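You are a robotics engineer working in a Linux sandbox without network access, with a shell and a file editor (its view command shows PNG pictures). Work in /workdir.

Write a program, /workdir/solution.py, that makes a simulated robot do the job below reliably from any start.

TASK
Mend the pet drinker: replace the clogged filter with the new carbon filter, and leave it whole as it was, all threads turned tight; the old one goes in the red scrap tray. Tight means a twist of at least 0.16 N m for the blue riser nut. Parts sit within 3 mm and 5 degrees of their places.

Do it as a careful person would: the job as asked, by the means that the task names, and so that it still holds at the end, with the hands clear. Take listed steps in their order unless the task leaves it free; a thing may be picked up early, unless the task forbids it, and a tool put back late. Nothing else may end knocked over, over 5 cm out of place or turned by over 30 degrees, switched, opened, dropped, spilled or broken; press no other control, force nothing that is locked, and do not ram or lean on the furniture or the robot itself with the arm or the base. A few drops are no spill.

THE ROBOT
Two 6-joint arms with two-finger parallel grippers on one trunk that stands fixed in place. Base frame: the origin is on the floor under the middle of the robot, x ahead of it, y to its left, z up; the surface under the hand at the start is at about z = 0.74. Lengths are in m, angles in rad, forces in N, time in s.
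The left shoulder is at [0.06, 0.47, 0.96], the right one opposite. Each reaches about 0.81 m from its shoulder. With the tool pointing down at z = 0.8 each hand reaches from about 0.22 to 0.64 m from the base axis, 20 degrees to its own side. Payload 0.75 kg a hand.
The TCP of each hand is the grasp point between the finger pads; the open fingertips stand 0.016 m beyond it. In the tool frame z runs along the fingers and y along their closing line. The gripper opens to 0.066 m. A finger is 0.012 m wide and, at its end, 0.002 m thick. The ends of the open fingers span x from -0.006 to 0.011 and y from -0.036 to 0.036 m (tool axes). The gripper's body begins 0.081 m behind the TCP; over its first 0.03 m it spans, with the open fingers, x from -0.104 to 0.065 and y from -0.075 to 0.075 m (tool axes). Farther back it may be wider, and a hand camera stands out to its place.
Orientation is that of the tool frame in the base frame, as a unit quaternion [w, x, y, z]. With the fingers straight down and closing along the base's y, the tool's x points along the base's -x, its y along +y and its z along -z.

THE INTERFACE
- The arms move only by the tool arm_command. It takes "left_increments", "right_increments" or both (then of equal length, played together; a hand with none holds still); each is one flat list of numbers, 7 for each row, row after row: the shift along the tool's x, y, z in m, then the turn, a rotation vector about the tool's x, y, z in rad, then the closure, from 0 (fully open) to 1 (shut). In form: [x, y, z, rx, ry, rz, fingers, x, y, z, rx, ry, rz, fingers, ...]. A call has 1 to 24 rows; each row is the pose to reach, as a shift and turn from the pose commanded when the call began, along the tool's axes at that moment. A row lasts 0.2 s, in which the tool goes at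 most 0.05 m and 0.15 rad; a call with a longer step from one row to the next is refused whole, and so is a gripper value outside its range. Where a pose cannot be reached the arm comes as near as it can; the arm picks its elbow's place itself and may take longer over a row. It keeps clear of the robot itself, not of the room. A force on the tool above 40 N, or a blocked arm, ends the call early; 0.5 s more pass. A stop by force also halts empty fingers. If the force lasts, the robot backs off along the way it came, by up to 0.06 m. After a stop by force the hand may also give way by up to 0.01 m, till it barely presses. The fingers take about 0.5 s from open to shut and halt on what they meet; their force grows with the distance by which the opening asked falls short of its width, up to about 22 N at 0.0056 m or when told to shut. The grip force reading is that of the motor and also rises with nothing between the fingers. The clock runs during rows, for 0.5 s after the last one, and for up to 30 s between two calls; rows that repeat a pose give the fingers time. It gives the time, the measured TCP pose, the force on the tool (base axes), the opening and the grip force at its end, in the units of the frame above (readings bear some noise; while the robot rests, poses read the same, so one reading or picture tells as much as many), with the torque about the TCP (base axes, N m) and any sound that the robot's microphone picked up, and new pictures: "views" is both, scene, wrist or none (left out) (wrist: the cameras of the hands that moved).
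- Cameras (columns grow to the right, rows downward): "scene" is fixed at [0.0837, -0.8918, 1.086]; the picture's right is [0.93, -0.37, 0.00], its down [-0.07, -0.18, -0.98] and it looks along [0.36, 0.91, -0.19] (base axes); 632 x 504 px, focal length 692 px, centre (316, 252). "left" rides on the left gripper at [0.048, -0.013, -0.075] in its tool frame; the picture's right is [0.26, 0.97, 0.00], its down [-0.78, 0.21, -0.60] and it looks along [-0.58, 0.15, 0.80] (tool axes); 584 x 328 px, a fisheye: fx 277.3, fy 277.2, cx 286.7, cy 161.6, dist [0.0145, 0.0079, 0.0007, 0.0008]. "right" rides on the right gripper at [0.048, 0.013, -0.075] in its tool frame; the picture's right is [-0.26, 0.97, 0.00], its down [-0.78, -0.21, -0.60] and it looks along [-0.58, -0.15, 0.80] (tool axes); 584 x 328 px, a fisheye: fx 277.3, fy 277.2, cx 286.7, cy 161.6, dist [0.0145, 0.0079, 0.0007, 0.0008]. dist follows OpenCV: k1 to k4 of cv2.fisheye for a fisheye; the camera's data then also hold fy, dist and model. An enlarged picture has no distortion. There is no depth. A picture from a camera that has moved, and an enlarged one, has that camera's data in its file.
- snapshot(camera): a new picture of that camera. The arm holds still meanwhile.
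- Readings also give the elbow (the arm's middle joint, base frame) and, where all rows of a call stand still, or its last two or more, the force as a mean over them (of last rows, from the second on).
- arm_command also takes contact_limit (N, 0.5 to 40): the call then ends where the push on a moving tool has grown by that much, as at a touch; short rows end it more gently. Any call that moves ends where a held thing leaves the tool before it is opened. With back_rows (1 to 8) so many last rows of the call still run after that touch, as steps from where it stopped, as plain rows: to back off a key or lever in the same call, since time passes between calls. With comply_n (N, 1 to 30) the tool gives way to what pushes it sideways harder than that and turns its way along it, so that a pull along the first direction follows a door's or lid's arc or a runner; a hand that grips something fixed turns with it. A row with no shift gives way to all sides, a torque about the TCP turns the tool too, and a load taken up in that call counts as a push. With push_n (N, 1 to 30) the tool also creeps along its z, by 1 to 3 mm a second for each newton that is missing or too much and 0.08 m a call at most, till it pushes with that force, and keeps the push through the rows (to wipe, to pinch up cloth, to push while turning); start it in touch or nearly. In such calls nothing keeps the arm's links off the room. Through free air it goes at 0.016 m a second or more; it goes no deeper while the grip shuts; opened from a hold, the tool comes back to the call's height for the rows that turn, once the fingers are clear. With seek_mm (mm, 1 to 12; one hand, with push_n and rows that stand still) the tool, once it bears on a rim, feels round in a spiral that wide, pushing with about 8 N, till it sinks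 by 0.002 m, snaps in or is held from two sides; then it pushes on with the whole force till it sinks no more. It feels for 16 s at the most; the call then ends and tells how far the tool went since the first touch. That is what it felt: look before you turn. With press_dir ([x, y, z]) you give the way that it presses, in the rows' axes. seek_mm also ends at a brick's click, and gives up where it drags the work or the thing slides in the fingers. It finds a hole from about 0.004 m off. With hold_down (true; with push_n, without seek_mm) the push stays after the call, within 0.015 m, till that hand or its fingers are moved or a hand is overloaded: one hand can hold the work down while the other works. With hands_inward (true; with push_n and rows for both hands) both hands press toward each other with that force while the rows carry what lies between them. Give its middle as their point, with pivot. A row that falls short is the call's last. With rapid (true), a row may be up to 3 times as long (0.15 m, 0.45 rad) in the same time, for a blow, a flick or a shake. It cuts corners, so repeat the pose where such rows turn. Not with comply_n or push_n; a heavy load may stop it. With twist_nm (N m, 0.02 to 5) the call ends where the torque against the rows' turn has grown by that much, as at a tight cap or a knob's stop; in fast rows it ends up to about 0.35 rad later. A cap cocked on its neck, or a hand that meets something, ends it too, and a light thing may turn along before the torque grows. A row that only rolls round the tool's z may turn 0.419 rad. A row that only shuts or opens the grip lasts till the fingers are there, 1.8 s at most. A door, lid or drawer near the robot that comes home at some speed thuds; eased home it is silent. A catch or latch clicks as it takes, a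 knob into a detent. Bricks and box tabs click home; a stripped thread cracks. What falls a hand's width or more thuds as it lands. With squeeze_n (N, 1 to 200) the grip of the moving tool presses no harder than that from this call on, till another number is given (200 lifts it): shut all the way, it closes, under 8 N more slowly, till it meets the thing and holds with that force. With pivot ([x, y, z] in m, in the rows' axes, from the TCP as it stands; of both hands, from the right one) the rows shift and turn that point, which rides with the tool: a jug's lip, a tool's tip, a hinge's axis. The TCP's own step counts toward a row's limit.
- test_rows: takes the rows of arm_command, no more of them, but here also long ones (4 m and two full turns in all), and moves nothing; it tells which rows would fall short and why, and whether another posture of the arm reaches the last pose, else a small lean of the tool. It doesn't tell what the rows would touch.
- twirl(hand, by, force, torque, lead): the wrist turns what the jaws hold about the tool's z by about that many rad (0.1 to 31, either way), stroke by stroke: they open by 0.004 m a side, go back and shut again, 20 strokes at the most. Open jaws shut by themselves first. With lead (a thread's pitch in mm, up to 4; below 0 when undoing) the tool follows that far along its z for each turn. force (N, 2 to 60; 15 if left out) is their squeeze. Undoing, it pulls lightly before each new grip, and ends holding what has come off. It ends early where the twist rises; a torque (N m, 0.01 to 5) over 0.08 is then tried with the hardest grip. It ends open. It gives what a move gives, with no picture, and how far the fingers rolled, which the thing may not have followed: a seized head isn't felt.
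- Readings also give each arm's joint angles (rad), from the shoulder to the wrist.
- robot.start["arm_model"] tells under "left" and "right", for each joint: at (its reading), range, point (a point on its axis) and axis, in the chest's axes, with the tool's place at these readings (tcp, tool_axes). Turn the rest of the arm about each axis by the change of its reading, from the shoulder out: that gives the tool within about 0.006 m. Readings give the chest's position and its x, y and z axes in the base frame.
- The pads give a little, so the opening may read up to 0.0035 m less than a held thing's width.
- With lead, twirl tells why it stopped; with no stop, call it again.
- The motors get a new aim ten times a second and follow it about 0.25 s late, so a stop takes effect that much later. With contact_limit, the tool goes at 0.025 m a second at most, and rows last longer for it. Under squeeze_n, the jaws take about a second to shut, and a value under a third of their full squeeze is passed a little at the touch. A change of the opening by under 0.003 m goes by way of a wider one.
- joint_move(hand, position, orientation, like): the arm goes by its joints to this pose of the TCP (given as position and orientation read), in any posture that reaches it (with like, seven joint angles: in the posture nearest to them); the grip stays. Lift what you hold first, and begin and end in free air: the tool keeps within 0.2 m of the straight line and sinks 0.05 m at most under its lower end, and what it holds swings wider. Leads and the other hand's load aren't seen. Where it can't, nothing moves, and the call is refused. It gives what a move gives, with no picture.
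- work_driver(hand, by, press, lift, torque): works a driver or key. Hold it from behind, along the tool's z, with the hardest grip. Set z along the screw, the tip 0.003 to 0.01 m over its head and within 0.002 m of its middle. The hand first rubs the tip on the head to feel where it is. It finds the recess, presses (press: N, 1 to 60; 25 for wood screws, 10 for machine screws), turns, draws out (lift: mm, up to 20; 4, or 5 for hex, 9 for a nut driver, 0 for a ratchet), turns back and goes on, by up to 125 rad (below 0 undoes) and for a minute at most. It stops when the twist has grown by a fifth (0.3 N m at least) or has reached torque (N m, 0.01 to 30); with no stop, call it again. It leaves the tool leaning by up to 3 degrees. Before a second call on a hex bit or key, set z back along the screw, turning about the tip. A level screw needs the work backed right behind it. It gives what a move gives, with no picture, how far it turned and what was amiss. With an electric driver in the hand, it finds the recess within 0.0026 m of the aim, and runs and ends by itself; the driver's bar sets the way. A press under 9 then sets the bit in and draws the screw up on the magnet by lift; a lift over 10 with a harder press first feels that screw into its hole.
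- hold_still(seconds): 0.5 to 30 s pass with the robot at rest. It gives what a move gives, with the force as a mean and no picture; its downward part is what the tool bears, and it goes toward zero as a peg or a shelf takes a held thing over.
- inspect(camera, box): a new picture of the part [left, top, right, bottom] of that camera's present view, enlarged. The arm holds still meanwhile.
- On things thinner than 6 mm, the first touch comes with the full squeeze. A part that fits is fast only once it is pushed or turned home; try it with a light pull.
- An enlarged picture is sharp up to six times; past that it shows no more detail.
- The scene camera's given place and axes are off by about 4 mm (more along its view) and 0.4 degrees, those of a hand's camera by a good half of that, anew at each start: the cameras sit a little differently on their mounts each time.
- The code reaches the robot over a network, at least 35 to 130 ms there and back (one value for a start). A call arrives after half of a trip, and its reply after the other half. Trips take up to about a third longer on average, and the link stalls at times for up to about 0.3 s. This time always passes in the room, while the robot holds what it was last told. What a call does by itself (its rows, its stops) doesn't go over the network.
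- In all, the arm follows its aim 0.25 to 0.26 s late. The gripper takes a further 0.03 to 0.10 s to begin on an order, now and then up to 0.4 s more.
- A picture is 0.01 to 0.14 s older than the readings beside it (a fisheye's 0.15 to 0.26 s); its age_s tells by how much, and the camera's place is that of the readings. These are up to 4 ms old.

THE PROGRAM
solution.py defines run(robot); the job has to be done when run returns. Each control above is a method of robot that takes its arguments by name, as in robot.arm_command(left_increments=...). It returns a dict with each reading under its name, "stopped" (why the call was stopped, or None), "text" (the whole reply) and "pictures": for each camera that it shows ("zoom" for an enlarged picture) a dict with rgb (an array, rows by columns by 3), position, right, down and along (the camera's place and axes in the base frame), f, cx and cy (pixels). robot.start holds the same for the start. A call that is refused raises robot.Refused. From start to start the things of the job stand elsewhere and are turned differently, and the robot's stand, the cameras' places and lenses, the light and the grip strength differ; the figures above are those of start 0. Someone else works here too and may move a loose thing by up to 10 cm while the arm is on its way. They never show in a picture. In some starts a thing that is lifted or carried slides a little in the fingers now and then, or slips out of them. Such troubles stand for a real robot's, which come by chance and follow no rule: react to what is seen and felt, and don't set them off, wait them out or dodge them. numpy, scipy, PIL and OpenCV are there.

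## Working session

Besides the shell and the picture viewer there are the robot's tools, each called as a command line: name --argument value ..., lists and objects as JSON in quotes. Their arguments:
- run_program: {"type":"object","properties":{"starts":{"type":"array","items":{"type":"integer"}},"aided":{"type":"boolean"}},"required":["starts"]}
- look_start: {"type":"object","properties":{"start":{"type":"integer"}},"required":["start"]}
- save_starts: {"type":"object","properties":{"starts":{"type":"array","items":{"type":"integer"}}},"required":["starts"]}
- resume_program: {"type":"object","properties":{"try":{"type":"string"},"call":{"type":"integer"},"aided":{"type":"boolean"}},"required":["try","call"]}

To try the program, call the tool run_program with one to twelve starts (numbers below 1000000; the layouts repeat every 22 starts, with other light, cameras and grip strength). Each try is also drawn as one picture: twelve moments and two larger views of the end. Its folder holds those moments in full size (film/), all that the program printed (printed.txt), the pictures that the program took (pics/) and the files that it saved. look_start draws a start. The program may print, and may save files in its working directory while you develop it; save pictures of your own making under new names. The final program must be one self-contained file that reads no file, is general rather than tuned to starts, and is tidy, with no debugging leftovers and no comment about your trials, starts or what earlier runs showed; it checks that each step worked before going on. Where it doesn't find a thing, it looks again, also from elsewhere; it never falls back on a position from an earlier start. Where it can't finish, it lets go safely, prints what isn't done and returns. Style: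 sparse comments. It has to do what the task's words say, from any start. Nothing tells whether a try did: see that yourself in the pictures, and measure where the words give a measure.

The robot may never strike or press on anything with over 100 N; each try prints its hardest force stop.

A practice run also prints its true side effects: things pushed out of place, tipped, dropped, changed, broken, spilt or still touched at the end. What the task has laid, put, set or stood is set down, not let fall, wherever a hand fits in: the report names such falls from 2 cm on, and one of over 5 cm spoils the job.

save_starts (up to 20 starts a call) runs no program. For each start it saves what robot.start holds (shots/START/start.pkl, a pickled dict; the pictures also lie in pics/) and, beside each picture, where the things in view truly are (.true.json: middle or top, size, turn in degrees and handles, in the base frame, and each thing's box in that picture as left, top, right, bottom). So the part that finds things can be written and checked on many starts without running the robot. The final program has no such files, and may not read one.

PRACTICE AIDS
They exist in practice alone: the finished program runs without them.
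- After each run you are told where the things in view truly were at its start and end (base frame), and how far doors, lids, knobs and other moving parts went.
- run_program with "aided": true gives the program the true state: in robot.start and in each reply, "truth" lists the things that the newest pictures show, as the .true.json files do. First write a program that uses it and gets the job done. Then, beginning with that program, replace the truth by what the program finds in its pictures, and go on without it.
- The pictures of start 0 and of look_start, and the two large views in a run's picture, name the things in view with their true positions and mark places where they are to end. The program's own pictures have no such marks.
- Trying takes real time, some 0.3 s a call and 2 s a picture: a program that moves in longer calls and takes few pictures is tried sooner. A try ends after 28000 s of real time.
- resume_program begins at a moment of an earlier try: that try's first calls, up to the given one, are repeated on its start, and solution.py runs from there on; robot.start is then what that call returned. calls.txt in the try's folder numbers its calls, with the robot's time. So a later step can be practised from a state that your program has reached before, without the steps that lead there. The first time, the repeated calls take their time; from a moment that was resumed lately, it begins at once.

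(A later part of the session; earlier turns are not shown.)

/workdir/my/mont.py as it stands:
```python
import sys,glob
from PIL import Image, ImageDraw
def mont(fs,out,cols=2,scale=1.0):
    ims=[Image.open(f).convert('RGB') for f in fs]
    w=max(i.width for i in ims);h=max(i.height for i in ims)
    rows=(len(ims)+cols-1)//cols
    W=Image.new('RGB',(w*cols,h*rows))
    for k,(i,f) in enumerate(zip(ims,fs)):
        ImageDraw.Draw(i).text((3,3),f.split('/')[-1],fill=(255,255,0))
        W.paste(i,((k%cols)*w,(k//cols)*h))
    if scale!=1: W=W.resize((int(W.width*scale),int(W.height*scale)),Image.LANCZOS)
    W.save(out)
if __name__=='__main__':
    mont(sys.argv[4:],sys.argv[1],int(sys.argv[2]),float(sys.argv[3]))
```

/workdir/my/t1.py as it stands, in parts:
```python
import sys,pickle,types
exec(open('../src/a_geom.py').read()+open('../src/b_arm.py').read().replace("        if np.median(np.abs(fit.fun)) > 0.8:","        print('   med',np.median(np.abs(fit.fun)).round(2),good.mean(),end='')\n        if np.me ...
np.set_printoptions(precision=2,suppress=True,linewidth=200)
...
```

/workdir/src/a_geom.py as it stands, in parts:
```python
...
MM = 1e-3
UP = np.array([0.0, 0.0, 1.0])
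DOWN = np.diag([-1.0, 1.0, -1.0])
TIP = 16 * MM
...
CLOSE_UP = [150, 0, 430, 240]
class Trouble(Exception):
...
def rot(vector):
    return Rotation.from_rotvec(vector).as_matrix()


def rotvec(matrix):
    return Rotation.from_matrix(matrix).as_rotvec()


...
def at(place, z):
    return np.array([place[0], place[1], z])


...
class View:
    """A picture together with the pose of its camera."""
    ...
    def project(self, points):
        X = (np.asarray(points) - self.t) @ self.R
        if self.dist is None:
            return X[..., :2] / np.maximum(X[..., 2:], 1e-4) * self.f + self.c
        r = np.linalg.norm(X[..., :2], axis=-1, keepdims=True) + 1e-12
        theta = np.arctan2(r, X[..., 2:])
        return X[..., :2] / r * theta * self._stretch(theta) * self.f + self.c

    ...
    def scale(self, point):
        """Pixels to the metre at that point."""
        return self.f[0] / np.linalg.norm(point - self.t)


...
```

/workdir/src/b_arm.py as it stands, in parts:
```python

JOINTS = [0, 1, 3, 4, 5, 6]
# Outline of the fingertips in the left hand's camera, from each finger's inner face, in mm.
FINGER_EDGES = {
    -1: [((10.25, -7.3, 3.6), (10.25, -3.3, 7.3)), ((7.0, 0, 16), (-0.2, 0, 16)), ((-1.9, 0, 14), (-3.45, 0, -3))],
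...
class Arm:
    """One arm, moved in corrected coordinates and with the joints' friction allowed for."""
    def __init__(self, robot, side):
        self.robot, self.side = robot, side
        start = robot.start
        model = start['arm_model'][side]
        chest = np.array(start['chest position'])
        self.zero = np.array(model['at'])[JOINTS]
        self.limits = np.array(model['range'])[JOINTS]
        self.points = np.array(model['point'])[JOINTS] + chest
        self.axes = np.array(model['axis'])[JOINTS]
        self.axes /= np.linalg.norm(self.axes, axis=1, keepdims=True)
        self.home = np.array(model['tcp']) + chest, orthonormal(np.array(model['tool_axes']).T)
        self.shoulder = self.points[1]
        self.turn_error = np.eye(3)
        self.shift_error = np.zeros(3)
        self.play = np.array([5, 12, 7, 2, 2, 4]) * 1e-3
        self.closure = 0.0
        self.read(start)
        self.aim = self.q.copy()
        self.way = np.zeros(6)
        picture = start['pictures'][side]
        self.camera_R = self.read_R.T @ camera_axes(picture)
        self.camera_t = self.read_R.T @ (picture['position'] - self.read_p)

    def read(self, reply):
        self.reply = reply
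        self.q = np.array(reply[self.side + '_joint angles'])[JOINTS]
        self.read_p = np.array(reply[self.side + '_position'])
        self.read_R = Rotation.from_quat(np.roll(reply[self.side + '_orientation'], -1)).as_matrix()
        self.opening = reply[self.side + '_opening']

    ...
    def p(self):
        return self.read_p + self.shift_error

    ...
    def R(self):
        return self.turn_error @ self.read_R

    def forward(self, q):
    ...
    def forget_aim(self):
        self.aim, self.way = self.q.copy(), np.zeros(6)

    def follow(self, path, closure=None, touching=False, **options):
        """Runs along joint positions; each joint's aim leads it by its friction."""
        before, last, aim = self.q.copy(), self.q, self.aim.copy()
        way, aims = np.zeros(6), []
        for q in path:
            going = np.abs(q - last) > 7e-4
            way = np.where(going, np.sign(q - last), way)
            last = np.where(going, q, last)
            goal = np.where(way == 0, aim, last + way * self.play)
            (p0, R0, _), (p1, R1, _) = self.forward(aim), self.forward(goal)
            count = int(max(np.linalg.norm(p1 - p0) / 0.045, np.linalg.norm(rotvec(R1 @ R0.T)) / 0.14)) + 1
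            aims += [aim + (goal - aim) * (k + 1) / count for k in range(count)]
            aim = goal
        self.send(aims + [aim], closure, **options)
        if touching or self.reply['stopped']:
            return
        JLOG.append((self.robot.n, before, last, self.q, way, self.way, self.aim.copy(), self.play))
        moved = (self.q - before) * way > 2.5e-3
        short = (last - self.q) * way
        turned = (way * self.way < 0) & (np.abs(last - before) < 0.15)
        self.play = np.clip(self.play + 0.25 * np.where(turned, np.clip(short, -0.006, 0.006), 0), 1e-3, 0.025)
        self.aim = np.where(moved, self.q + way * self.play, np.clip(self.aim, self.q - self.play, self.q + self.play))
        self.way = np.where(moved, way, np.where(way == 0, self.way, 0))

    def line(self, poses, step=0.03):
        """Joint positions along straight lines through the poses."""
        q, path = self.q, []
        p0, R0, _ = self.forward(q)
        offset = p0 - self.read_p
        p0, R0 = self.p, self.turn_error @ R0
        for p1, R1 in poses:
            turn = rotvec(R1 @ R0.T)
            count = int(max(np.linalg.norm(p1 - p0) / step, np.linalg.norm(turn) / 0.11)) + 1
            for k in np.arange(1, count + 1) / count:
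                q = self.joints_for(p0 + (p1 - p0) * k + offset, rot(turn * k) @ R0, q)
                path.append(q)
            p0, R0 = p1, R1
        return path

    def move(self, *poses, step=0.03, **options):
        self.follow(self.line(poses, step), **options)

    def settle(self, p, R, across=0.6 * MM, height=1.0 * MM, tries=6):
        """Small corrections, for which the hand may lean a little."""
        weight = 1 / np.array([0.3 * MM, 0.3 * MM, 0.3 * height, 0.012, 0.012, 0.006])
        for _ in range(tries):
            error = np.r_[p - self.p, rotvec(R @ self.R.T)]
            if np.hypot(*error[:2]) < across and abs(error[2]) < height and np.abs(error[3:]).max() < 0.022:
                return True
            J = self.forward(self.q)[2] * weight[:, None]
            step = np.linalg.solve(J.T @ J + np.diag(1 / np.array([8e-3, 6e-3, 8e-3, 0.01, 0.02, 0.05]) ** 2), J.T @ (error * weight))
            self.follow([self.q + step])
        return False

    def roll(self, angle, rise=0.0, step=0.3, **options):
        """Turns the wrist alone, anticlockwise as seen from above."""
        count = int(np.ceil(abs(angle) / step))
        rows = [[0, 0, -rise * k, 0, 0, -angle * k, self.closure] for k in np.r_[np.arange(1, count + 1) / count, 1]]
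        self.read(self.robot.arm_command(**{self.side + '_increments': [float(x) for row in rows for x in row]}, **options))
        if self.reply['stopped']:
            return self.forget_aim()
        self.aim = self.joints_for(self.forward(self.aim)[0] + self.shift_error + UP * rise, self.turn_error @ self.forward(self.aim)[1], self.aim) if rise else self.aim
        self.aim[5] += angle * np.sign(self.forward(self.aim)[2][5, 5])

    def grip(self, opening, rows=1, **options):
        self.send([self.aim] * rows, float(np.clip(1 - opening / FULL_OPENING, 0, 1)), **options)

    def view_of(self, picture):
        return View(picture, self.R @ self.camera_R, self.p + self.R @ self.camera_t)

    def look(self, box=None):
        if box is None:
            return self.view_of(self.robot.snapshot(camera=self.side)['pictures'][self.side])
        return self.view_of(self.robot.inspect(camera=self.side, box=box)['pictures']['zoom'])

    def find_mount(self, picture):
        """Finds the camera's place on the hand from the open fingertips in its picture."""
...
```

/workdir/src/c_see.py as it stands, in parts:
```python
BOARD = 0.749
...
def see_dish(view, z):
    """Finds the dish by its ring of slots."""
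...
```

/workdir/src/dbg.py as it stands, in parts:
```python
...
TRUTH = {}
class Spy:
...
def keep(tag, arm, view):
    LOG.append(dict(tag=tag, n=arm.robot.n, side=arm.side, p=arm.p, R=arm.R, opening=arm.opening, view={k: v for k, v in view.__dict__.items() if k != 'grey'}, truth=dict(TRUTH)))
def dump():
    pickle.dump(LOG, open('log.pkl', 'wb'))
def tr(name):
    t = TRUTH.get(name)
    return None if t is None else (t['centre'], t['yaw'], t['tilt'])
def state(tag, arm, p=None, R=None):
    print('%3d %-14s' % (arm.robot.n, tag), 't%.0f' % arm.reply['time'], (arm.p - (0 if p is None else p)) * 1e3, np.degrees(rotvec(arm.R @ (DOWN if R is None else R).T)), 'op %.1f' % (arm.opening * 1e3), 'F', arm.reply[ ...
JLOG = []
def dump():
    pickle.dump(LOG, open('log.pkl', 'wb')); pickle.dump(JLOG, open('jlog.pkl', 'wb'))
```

View /workdir/my/card.png

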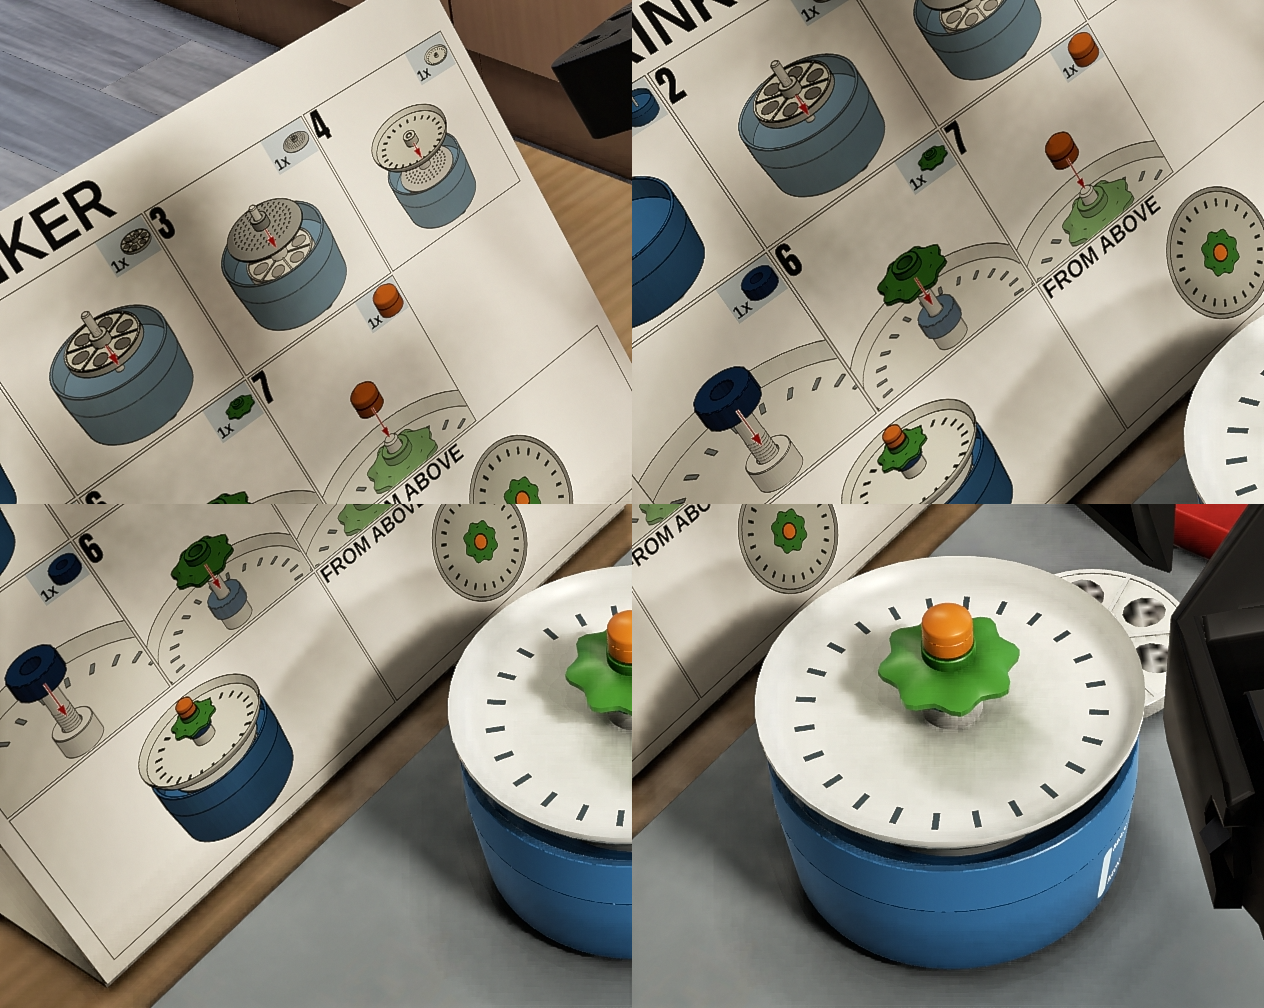

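```bash
cd /workdir && python3 my/mont.py my/a.png 4 0.75 $(ls runs/009_start3/pics/*zoom.png | head -12)
```

```text
(no output)
```

View /workdir/my/a.png

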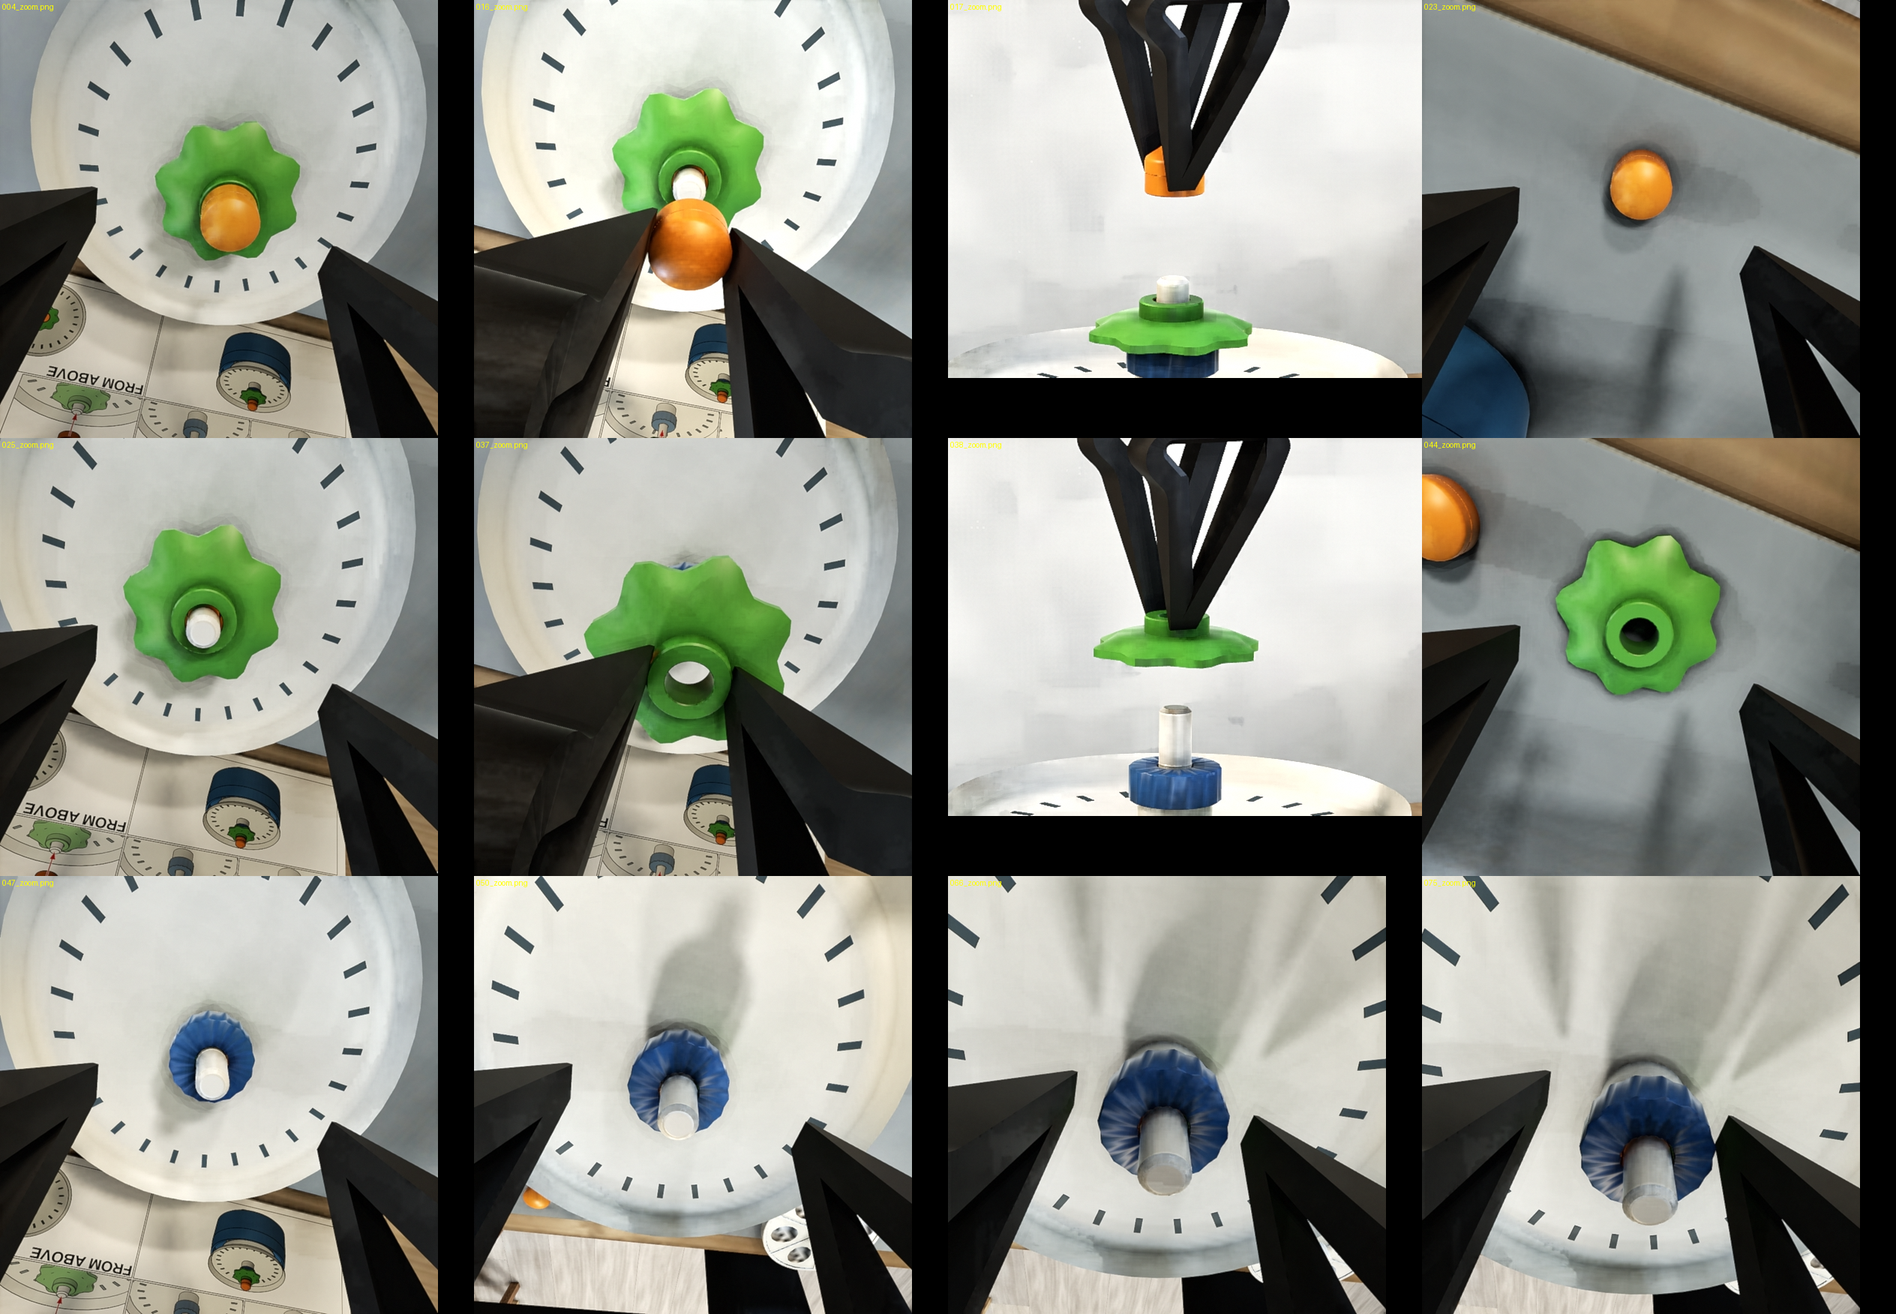

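```bash
cd /workdir && cut -c1-170 runs/010_start12/printed.txt | head -80; head -c 1500 runs/010_start12/calls.txt
```

```text
j4 +5 dq [  0.0   0.0   0.0   0.0   2.0   0.0] aim-q [  0.0   0.0  -2.0   0.0   1.0   0.0] dp [ -0.2   0.2  -0.1]
j4 +5 dq [  0.0   6.0  -7.0   0.0  19.0   0.0] aim-q [  0.0  -6.0   5.0   0.0 -13.0   0.0] dp [ -1.6   1.7  -0.4]
j4 +5 dq [  0.0  -2.0   5.0   2.0  -7.0   0.0] aim-q [  0.0  -4.0   0.0  -2.0  -1.0   0.0] dp [  0.2  -0.5  -1.0]
j4 -5 dq [  0.0   2.0  -2.0   0.0   3.0   0.0] aim-q [  0.0  -6.0   2.0  -2.0  -9.0   0.0] dp [ -0.4   0.4   0.0]
j4 -5 dq [  0.0   0.0   0.0   0.0   0.0   0.0] aim-q [  0.0  -6.0   2.0  -2.0 -14.0   0.0] dp [ -0.1  -0.2   0.1]
j4 -5 dq [  0.0   0.0   0.0   0.0 -10.0   0.0] aim-q [  0.0  -6.0   2.0  -2.0  -9.0   0.0] dp [  1.5  -1.4   0.0]
j4 -5 dq [  0.0   0.0  -3.0   0.0   0.0   0.0] aim-q [  0.0  -6.0   5.0  -2.0 -14.0   0.0] dp [  0.2  -0.4   0.4]
j4 -5 dq [  0.0   0.0   1.0   0.0 -14.0   0.0] aim-q [  0.0  -6.0   4.0  -2.0  -5.0   0.0] dp [  1.8  -1.8  -0.2]
j4 -5 dq [  0.0   1.0  -5.0   0.0   5.0   0.0] aim-q [  0.0  -7.0   9.0  -2.0 -15.0   0.0] dp [ -0.2   0.0   0.6]
j4 +5 dq [  0.0  -1.0   2.0   0.0  -3.0   0.0] aim-q [  0.0  -6.0   7.0  -2.0  -7.0   0.0] dp [  0.3  -0.4   0.0]
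j4 +5 dq [  0.0   0.0   0.0   0.0   0.0   0.0] aim-q [  0.0  -6.0   7.0  -2.0  -2.0   0.0] dp [ -0.3   0.3  -0.2]
j4 +5 dq [  0.0   0.0   3.0   0.0   1.0   0.0] aim-q [  0.0  -6.0   4.0  -2.0   2.0   0.0] dp [ -0.5   0.6  -0.8]
j1 +8 dq [  0.0   0.0   4.0   0.0   4.0   0.0] aim-q [  0.0   2.0   0.0  -2.0  -2.0   0.0] dp [ -1.3   0.6  -1.4]
j1 +8 dq [  0.0   5.0   2.0   2.0   0.0   2.0] aim-q [  0.0   5.0  -2.0  -4.0  -2.0  -2.0] dp [  0.0   0.1  -3.0]
j1 +8 dq [  0.0  10.0   0.0  -2.0   0.0  -2.0] aim-q [  0.0   3.0  -2.0  -2.0  -2.0   0.0] dp [  0.0   0.8  -5.3]
j1 -8 dq [  0.0   0.0   3.0   0.0  -7.0   2.0] aim-q [  0.0  -5.0  -5.0  -2.0   5.0  -2.0] dp [  0.3  -0.8  -2.0]
j1 -8 dq [  0.0   2.0  -9.0   0.0  10.0  -2.0] aim-q [  0.0 -15.0   4.0  -2.0  -5.0   0.0] dp [  0.0   0.3   2.6]
j1 -8 dq [  0.0   0.0  -1.0   0.0   4.0   0.0] aim-q [  0.0 -23.0   5.0  -2.0  -9.0   0.0] dp [ -0.4   0.5   0.2]
j1 -8 dq [  0.0   0.0  -6.0  -2.0   7.0   0.0] aim-q [  0.0 -31.0  11.0   0.0 -16.0   0.0] dp [ -0.6   0.3   1.6]
j1 -8 dq [  0.0 -10.0   2.0   0.0  -5.0   2.0] aim-q [  0.0 -29.0   9.0   0.0 -11.0  -2.0] dp [  0.9  -0.8   5.1]
j1 -8 dq [  0.0  -6.0   0.0   0.0   1.0   0.0] aim-q [  0.0 -31.0   9.0   0.0 -12.0  -2.0] dp [ -0.6   0.1   2.8]
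j1 +8 dq [  0.0  -7.0   5.0   4.0  -8.0   0.0] aim-q [  0.0 -16.0   4.0  -4.0  -4.0  -2.0] dp [  0.6  -0.8   2.3]
j1 +8 dq [  0.0   0.0   0.0  -4.0   3.0  -2.0] aim-q [  0.0  -8.0   4.0   0.0  -7.0   0.0] dp [  0.3   0.7   0.2]
j1 +8 dq [  0.0   4.0  -3.0   0.0   5.0   2.0] aim-q [  0.0  -4.0   7.0   0.0 -12.0  -2.0] dp [ -0.4   0.6  -1.3]
j2 +6 dq [  0.0   0.0  10.0   0.0 -14.0   0.0] aim-q [  0.0  -4.0   3.0   0.0   2.0  -2.0] dp [  0.3  -0.7  -2.8]
j2 +6 dq [  0.0   0.0   2.0   2.0   9.0   0.0] aim-q [  0.0  -4.0   7.0  -2.0  -7.0  -2.0] dp [ -1.4   1.0  -0.2]
j2 +6 dq [  0.0   0.0  16.0   0.0 -12.0   0.0] aim-q [  0.0  -4.0  -3.0  -2.0   5.0  -2.0] dp [ -0.2   0.7  -4.3]
j2 -6 dq [  0.0   0.0  -7.0   0.0  14.0   0.0] aim-q [  0.0  -4.0  -2.0  -2.0  -9.0  -2.0] dp [ -0.9   0.9   1.1]
j2 -6 dq [  0.0   2.0  -9.0  -2.0  -2.0   0.0] aim-q [  0.0  -6.0   1.0   0.0  -7.0  -2.0] dp [  1.1  -1.3   2.2]
j2 -6 dq [  0.0   0.0  -2.0   0.0   0.0   0.0] aim-q [  0.0  -6.0  -3.0   0.0  -7.0  -2.0] dp [  0.4  -0.3   0.1]
j2 -6 dq [  0.0   1.0 -17.0   0.0   7.0   0.0] aim-q [  0.0  -7.0   8.0   0.0 -14.0  -2.0] dp [  0.9  -1.0   4.5]
j2 -6 dq [  0.0   0.0   0.0   0.0  -3.0   0.0] aim-q [  0.0  -7.0   2.0   0.0 -11.0  -2.0] dp [  0.6  -0.8   0.1]
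j2 -6 dq [  0.0   0.0  -2.0   0.0  -2.0   0.0] aim-q [  0.0  -7.0  -2.0   0.0  -9.0  -2.0] dp [  0.4  -0.3   0.3]
j2 +6 dq [  0.0   0.0   0.0   0.0  -2.0   0.0] aim-q [  0.0  -7.0   4.0   0.0  -7.0  -2.0] dp [  0.1  -0.4   0.0]
j2 +6 dq [  0.0   0.0  11.0   0.0 -12.0   0.0] aim-q [  0.0  -7.0  -1.0   0.0   5.0  -2.0] dp [  0.3  -0.4  -2.5]
j2 +6 dq [  0.0   0.0   1.0   0.0   5.0   0.0] aim-q [  0.0  -7.0   4.0   0.0   0.0  -2.0] dp [ -0.4   0.6  -0.3]
j4 +5 dq [  0.0   0.0   0.0   0.0   0.0   0.0] aim-q [  0.0  -2.0   0.0  -4.0   1.0   0.0] dp [  0.0  -0.1   0.1]
j4 +5 dq [  0.0   0.0   0.0   0.0   7.0  -2.0] aim-q [  0.0  -2.0   0.0  -4.0  -1.0   2.0] dp [ -1.0   0.5   0.2]
j4 +5 dq [  2.0  -2.0   0.0   2.0   6.0   2.0] aim-q [ -2.0   0.0   0.0  -6.0  -2.0   0.0] dp [ -1.5   0.7  -0.2]
j4 -5 dq [  0.0   0.0   0.0   0.0   2.0   0.0] aim-q [ -2.0   0.0   0.0  -6.0  -9.0   0.0] dp [ -0.1   0.1   0.1]
j4 -5 dq [  0.0   0.0   0.0  -2.0 -10.0   0.0] aim-q [ -2.0   0.0   0.0  -4.0  -4.0   0.0] dp [  1.8  -1.3   0.4]
j4 -5 dq [  0.0   0.0   0.0   0.0  -2.0   0.0] aim-q [ -2.0   0.0   0.0  -4.0  -7.0   0.0] dp [  0.0  -0.1   0.0]
j4 -5 dq [  0.0   0.0  -1.0   0.0   0.0   0.0] aim-q [ -2.0   0.0   1.0  -4.0 -12.0   0.0] dp [  0.3  -0.2   0.1]
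j4 -5 dq [  0.0   0.0   0.0   0.0 -10.0   0.0] aim-q [ -2.0   0.0   1.0  -4.0  -7.0   0.0] dp [  1.6  -1.4   0.1]
j4 -5 dq [  0.0   0.0   0.0   0.0   0.0   0.0] aim-q [ -2.0   0.0   1.0  -4.0 -12.0   0.0] dp [  0.0  -0.1   0.0]
j4 +5 dq [  0.0   0.0   0.0   0.0   0.0   0.0] aim-q [ -2.0   0.0   1.0  -4.0  -7.0   0.0] dp [  0.1  -0.1   0.1]
j4 +5 dq [  0.0   0.0   0.0   0.0   0.0   0.0] aim-q [ -2.0   0.0   1.0  -4.0  -2.0   0.0] dp [  0.0   0.0   0.0]
j4 +5 dq [  0.0   0.0   0.0   0.0   7.0   0.0] aim-q [ -2.0   0.0   1.0  -4.0  -4.0   0.0] dp [ -0.6   0.9  -0.2]
j1 +8 dq [  0.0   0.0   0.0   0.0   3.0   0.0] aim-q [ -2.0   8.0   1.0  -4.0  -7.0   0.0] dp [ -0.8   0.5   0.1]
j1 +8 dq [  0.0   7.0   0.0  -2.0  -2.0   0.0] aim-q [ -2.0   9.0   1.0  -2.0  -5.0   0.0] dp [ -0.1   0.4  -2.8]
j1 +8 dq [  0.0   9.0   0.0   0.0  -1.0   0.0] aim-q [ -2.0   8.0   1.0  -2.0  -4.0   0.0] dp [ -0.2   0.2  -3.4]
j1 -8 dq [  0.0   0.0   0.0   2.0   3.0   0.0] aim-q [ -2.0   0.0   1.0  -4.0  -7.0   0.0] dp [ -0.9   0.0   0.2]
j1 -8 dq [  0.0   0.0   0.0   0.0   2.0   0.0] aim-q [ -2.0  -8.0   1.0  -4.0  -9.0   0.0] dp [ -0.2   0.1   0.1]
j1 -8 dq [  0.0   0.0   0.0   0.0   2.0   0.0] aim-q [ -2.0 -16.0   1.0  -4.0 -11.0   0.0] dp [ -0.4   0.1   0.5]
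j1 -8 dq [  0.0 -13.0  -2.0   3.0  -2.0   0.0] aim-q [ -2.0 -11.0   3.0  -7.0  -9.0   0.0] dp [  1.2  -1.3   3.9]
j1 -8 dq [  0.0  -7.0   0.0  -1.0  -2.0   0.0] aim-q [ -2.0 -12.0   3.0  -6.0  -7.0   0.0] dp [  0.9  -0.7   3.4]
j1 -8 dq [  2.0  -8.0   0.0  -2.0  -2.0   0.0] aim-q [ -4.0 -12.0   3.0  -4.0  -5.0   0.0] dp [  1.1  -0.1   3.5]
j1 +8 dq [  0.0   0.0   0.0   0.0  -1.0   0.0] aim-q [ -4.0  -4.0   3.0  -4.0  -4.0   0.0] dp [  0.1  -0.1   0.1]
j1 +8 dq [  0.0  -2.0   0.0   2.0  -2.0   0.0] aim-q [ -4.0   6.0   3.0  -6.0  -2.0   0.0] dp [  0.0  -0.4   0.1]
j1 +8 dq [ -2.0   5.0   2.0  -2.0   0.0   0.0] aim-q [ -2.0   9.0   1.0  -4.0  -2.0   0.0] dp [ -0.2   0.2  -1.7]
j2 +6 dq [  2.0   2.0   0.0   0.0   9.0   0.0] aim-q [ -4.0   7.0   7.0  -4.0 -11.0   0.0] dp [ -1.4   1.2  -1.1]
j2 +6 dq [  0.0   0.0   5.0   0.0  -7.0   0.0] aim-q [ -4.0   7.0   8.0  -4.0  -4.0   0.0] dp [ -0.5   0.2  -1.1]
j2 +6 dq [  0.0   0.0   2.0   2.0   3.0   0.0] aim-q [ -4.0   7.0  12.0  -6.0  -7.0   0.0] dp [ -1.3   0.8  -0.7]
j2 -6 dq [  0.0   2.0   0.0   1.0  -2.0   0.0] aim-q [ -4.0   5.0   6.0  -7.0  -5.0   0.0] dp [ -0.1  -0.2  -0.8]
j2 -6 dq [  0.0   0.0   0.0   0.0   6.0   0.0] aim-q [ -4.0   5.0   0.0  -7.0 -11.0   0.0] dp [ -0.8   0.2   0.4]
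j2 -6 dq [  0.0   0.0   0.0   0.0  -2.0   0.0] aim-q [ -4.0   5.0  -6.0  -7.0  -9.0   0.0] dp [  0.5  -0.3  -0.1]
j2 -6 dq [  0.0   0.0  -4.0   0.0  -5.0   0.0] aim-q [ -4.0   5.0  -8.0  -7.0  -4.0   0.0] dp [  1.4  -0.8   0.5]
j2 -6 dq [  0.0   1.0 -10.0   0.0   5.0   0.0] aim-q [ -4.0   4.0  -4.0  -7.0  -9.0   0.0] dp [  2.1  -1.7   2.6]
j2 -6 dq [  0.0   0.0  -5.0   0.0  -4.0   0.0] aim-q [ -4.0   4.0  -5.0  -7.0  -5.0   0.0] dp [  2.5  -1.5   1.2]
j2 +6 dq [  0.0   0.0   0.0  -5.0   0.0   0.0] aim-q [ -4.0   4.0   1.0  -2.0  -5.0   0.0] dp [  0.5   0.5   0.1]
j2 +6 dq [  0.0   0.0   0.0   5.0   2.0   0.0] aim-q [ -4.0   4.0   7.0  -7.0  -7.0   0.0] dp [ -0.9  -0.6  -0.1]
j2 +6 dq [  0.0   0.0   3.0  -1.0   0.0   0.0] aim-q [ -4.0   4.0  10.0  -6.0  -7.0   0.0] dp [ -0.8   1.1  -0.9]
1 2.0 s arm_command
2 3.2 s arm_command
3 4.2 s arm_command
4 5.2 s arm_command
5 6.1 s arm_command
6 7.1 s arm_command
7 8.1 s arm_command
8 9.0 s arm_command
9 10.0 s arm_command
10 10.9 s arm_command
11 11.9 s arm_command
12 12.9 s arm_command
13 13.8 s arm_command
14 14.8 s arm_command
15 15.8 s arm_command
16 16.8 s arm_command
17 17.7 s arm_command
18 18.7 s arm_command
19 19.7 s arm_command
20 20.6 s arm_command
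21 21.7 s arm_command
22 22.7 s arm_command
23 23.6 s arm_command
24 24.6 s arm_command
25 25.6 s arm_command
26 26.5 s arm_command
27 27.6 s arm_command
28 28.6 s arm_command
29 29.6 s arm_command
30 30.5 s arm_command
31 31.5 s arm_command
32 32.5 s arm_command
33 33.5 s arm_command
34 34.4 s arm_command
35 35.4 s arm_command
36 36.4 s arm_command
37 37.3 s arm_command
38 38.3 s arm_command
39 41.3 s arm_command
40 42.6 s arm_command
41 43.5 s arm_command
42 44.5 s arm_command
43 45.5 s arm_command
44 46.4 s arm_command
45 47.4 s arm_command
46 48.4 s arm_command
47 49.4 s arm_command
48 50.3 s arm_command
49 51.3 s arm_command
50 52.3 s arm_command
51 53.2 s arm_command
52 54.2 s arm_command
53 55.2 s arm_command
54 56.1 s arm_command
55 57.1 s arm_command
56 58.1 s arm_command
57 59.1 s arm_command
58 60.0 s arm_command
59 61.0 s arm_command
60 61.9 s arm_command
61 62.9 s arm_command
62 63.9 s arm_command
63 64.8 s arm_command
64 65.8 s arm_command
65 66.8 s arm_command
66 67.8 s arm_command
67 68.7 s arm_command
68 69.7 s arm_command
69 70.7 s arm_command
```

```bash
cd /workdir && python3 - <<'E'
import re
s=open('src/b_arm.py').read()
s=s.replace("JOINTS = [0, 1, 3, 4, 5, 6]\n","JOINTS = [0, 1, 3, 4, 5, 6]\nPLAY = np.array([5, 12, 7, 2, 3, 4]) * 1e-3\n")
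s=s.replace("        self.play = np.array([5, 12, 7, 2, 2, 4]) * 1e-3\n","")
s=s.replace("        self.way = np.zeros(6)\n","")
s=s.replace("        self.aim, self.way = self.q.copy(), np.zeros(6)\n","        self.aim = self.q.copy()\n")
a=s.index("        JLOG.append"); b=s.index("    def line(")
s=s[:a]+'''        JLOG.append((self.robot.n, before, last, self.q, way, self.aim.copy()))
        moved = (self.q - before) * way > 2.5e-3
        found = np.where(moved, self.q + way * PLAY, np.clip(self.aim, self.q - PLAY, self.q + PLAY))
        self.aim += (found - self.aim) * (0.9 if np.abs(last - before).max() > 0.1 else 0.6)

'''+s[b:]
s=s.replace("self.play","PLAY")
a=s.index("    def settle("); b=s.index("    def roll(")
s=s[:a]+'''    def settle(self, p, R, across=0.7 * MM, height=1.5 * MM, tries=6):
        """Small corrections, for which the hand may lean a little."""
        for _ in range(tries):
            error = np.r_[p - self.p, rotvec(R @ self.R.T)]
            if np.hypot(*error[:2]) < across and abs(error[2]) < height and np.abs(error[3:]).max() < 0.025:
                return True
            if abs(error[2]) < height:
                error[2] = 0
            weight = 1 / np.array([0.3 * MM, 0.3 * MM, 0.5 * height, 0.015, 0.015, 0.01])
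            J = self.forward(self.q)[2] * weight[:, None]
            step = np.linalg.solve(J.T @ J + np.diag(1 / np.array([3e-3, 3e-3, 3e-3, 0.01, 0.015, 0.05]) ** 2), J.T @ (error * weight))
            self.follow([self.q + step])
        return False

'''+s[b:]
open('src/b_arm.py','w').write(s)
s=open('src/dbg.py').read()
s=s.replace(", 'play', arm.play * 1e3",", 'Tz', arm.reply[arm.side + '_ft_torque'][2]")
open('src/dbg.py','w').write(s)
E
cat > my/e7.py <<'E'
def run(robot):
    robot=Spy(robot)
    try: go(robot)
    finally: dump()
def level(arm,s,z):
    fix=rot(np.cross(s.axis,UP)); p=arm.p+fix@(s.p-arm.p)
    arm.turn_error=fix@arm.turn_error; arm.shift_error[2]+=z-p[2]
    return at(p,z)
def go(robot):
    L=Arm(robot,'left'); Rr=Arm(robot,'right')
    c=level(L,see_dish(L.view_of(robot.start['pictures']['left']),.843),.843); p1=L.p
    Rr.move((np.array([.25,-.35,1.1]),DOWN))
    L.move((at(c,max(L.p[2],.99))-[.03,0,0],DOWN),(at(c,.945),DOWN))
    pic=robot.inspect(camera='left',box=CLOSE_UP)['pictures']['zoom']
    print(L.find_mount(pic),L.camera_t*1e3)
    c=level(L,see_dish(L.view_of(pic),.843),.843); print('tank',c*1e3,np.degrees(rotvec(L.turn_error)),L.shift_error*1e3)
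    def goto(tag,p,R=DOWN,height=1.2*MM,**kw):
        L.move((p,R),**kw); e=(L.p-p)*1e3; n=robot.n; L.settle(p,R,height=height); state(tag+' %d %s'%(robot.n-n,e),L,p,R)
    def pic(tag,box=CLOSE_UP):
        v=L.look(box); keep(tag,L,v); return v
    def side(tag):
        v=View(robot.start['pictures']['scene']); u=v.project(L.p+[0,0,-.03]); w=v.scale(L.p)*.1
        robot.inspect(camera='scene',box=[u[0]-w,u[1]-w,u[0]+w,u[1]+w])
    for d in ([-.07,0,.02],[0,.07,0],[0,0,0]):
        L.move((at(c,.945)+d,DOWN)); s=see_dish(pic('cal'),.843); print('cal',d,(s.p-c)*1e3,s.axis*57.3,np.degrees(s.yaw))
    c=s.p
    spots={}
    def aside(name,spot,tip,top=.945):
        L.move((at(L.p,top),L.R),step=.01); pic(name+' held'); side('')
        L.move((at(spot,top),DOWN),(at(spot,BOARD+tip+TIP+.006),DOWN))
        if L.opening<.01: raise Trouble('lost')
        L.move((at(spot,BOARD+tip+TIP-.001),DOWN),step=.005,touching=True); state('down',L,at(spot,BOARD+tip+TIP))
        spots[name]=L.p
        L.grip(L.opening+.014); L.move((at(spot,BOARD+.06),DOWN),closure=0); pic(name+' board')
        L.move((at(spot,BOARD+.13),DOWN)); pic(name+' board high')
        L.move((at(spot,.945),DOWN),(at(c+[-.06,.06,0],.945),DOWN)); pic('side after '+name); L.move((at(c,.93),DOWN)); pic('after '+name); print(tr('pet drinker tank'))
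    goto('cap',at(c,.890+TIP),closure=.3)
    L.grip(0); aside('orange spout cap',c+[-.16,.10,0],.002)
    goto('leaf',at(c,.8825+TIP),closure=.4)
    L.grip(0); aside('green leaf spout',c+[-.15,.18,0],.0095)
    z=.863
    for k in range(11):
        L.roll(-2.75-L.q[5]); R=rot([0,0,rotvec(L.R@DOWN.T)[2]])@DOWN
        if k==0:
            L.move((at(c,.915),R)); s=see_dish(pic('nut%d'%k),.843); c2=s.p if s else c
            goto('nut',at(c2,z+TIP),R,closure=.2)
        else: L.settle(at(c2,z+TIP),R,across=1*MM); pic('nut%d'%k)
        print(tr('blue riser nut'),tr('pet drinker tank'))
        L.grip(0); z0=L.p[2]
        L.roll(5.5,rise=.0015); state('rolled %d'%k,L,at(c2,z+TIP),L.R)
        if k>=5:
            z0=L.p[2]; L.move((L.p+[0,0,.005],L.R),step=.002,touching=True); state('pull',L,at(c2,z0),L.R); side('')
            if L.p[2]-z0>.003:
                L.move((L.p+[0,0,.005],L.R),step=.002,touching=True); state('pull2',L,at(c2,z0),L.R); side(''); print(tr('blue riser nut'),tr('pet drinker tank'))
                if TRUTH['pet drinker tank']['centre'][2]<.8225: break
            L.move((at(L.p,z0),L.R),step=.003)
        L.grip(.05)
        z=z+.00175
    else: return
    L.move((at(L.p,.93),L.R),step=.01); L.roll(rotvec(DOWN@L.R.T)[2])
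    aside('blue riser nut',c+[-.07,.18,0],.003)
    s=see_dish(pic('dish'),.843); print('dish',(s.p-c)*1e3); c=s.p
    goto('dish',at(c,.850+TIP),closure=.2); pic('dishnear'); L.grip(0); state('gripped',L,at(c,.850+TIP))
    aside('white drinking dish',c+[.035,.3,0],.007,.935)
    goto('sieve',at(c,.834+TIP),closure=.2); pic('sievenear'); side(''); L.grip(0); state('gripped',L,at(c,.834+TIP))
    aside('steel hair sieve',c+[-.125,.3,0],.013,.94)
    goto('old',at(c,.820+TIP),closure=.2); pic('oldnear'); side(''); L.grip(0); state('gripped',L,at(c,.820+TIP))
    aside('clogged filter',c+[.04,.148,0],.013,.94); side(''); pic('wide',None)
    robot.inspect(camera='left',box=[230,110,370,250])
    L.move((at(c,.89),DOWN)); pic('low')
    pickle.dump(dict(c=c,spots=spots,L={k:v for k,v in L.__dict__.items() if k!='robot'},n=robot.n),open('state.pkl','wb'))
E
cat src/a_geom.py src/b_arm.py src/c_see.py src/dbg.py my/e7.py > solution.py; python3 -c "import solution"
```

```text
(no output)
```

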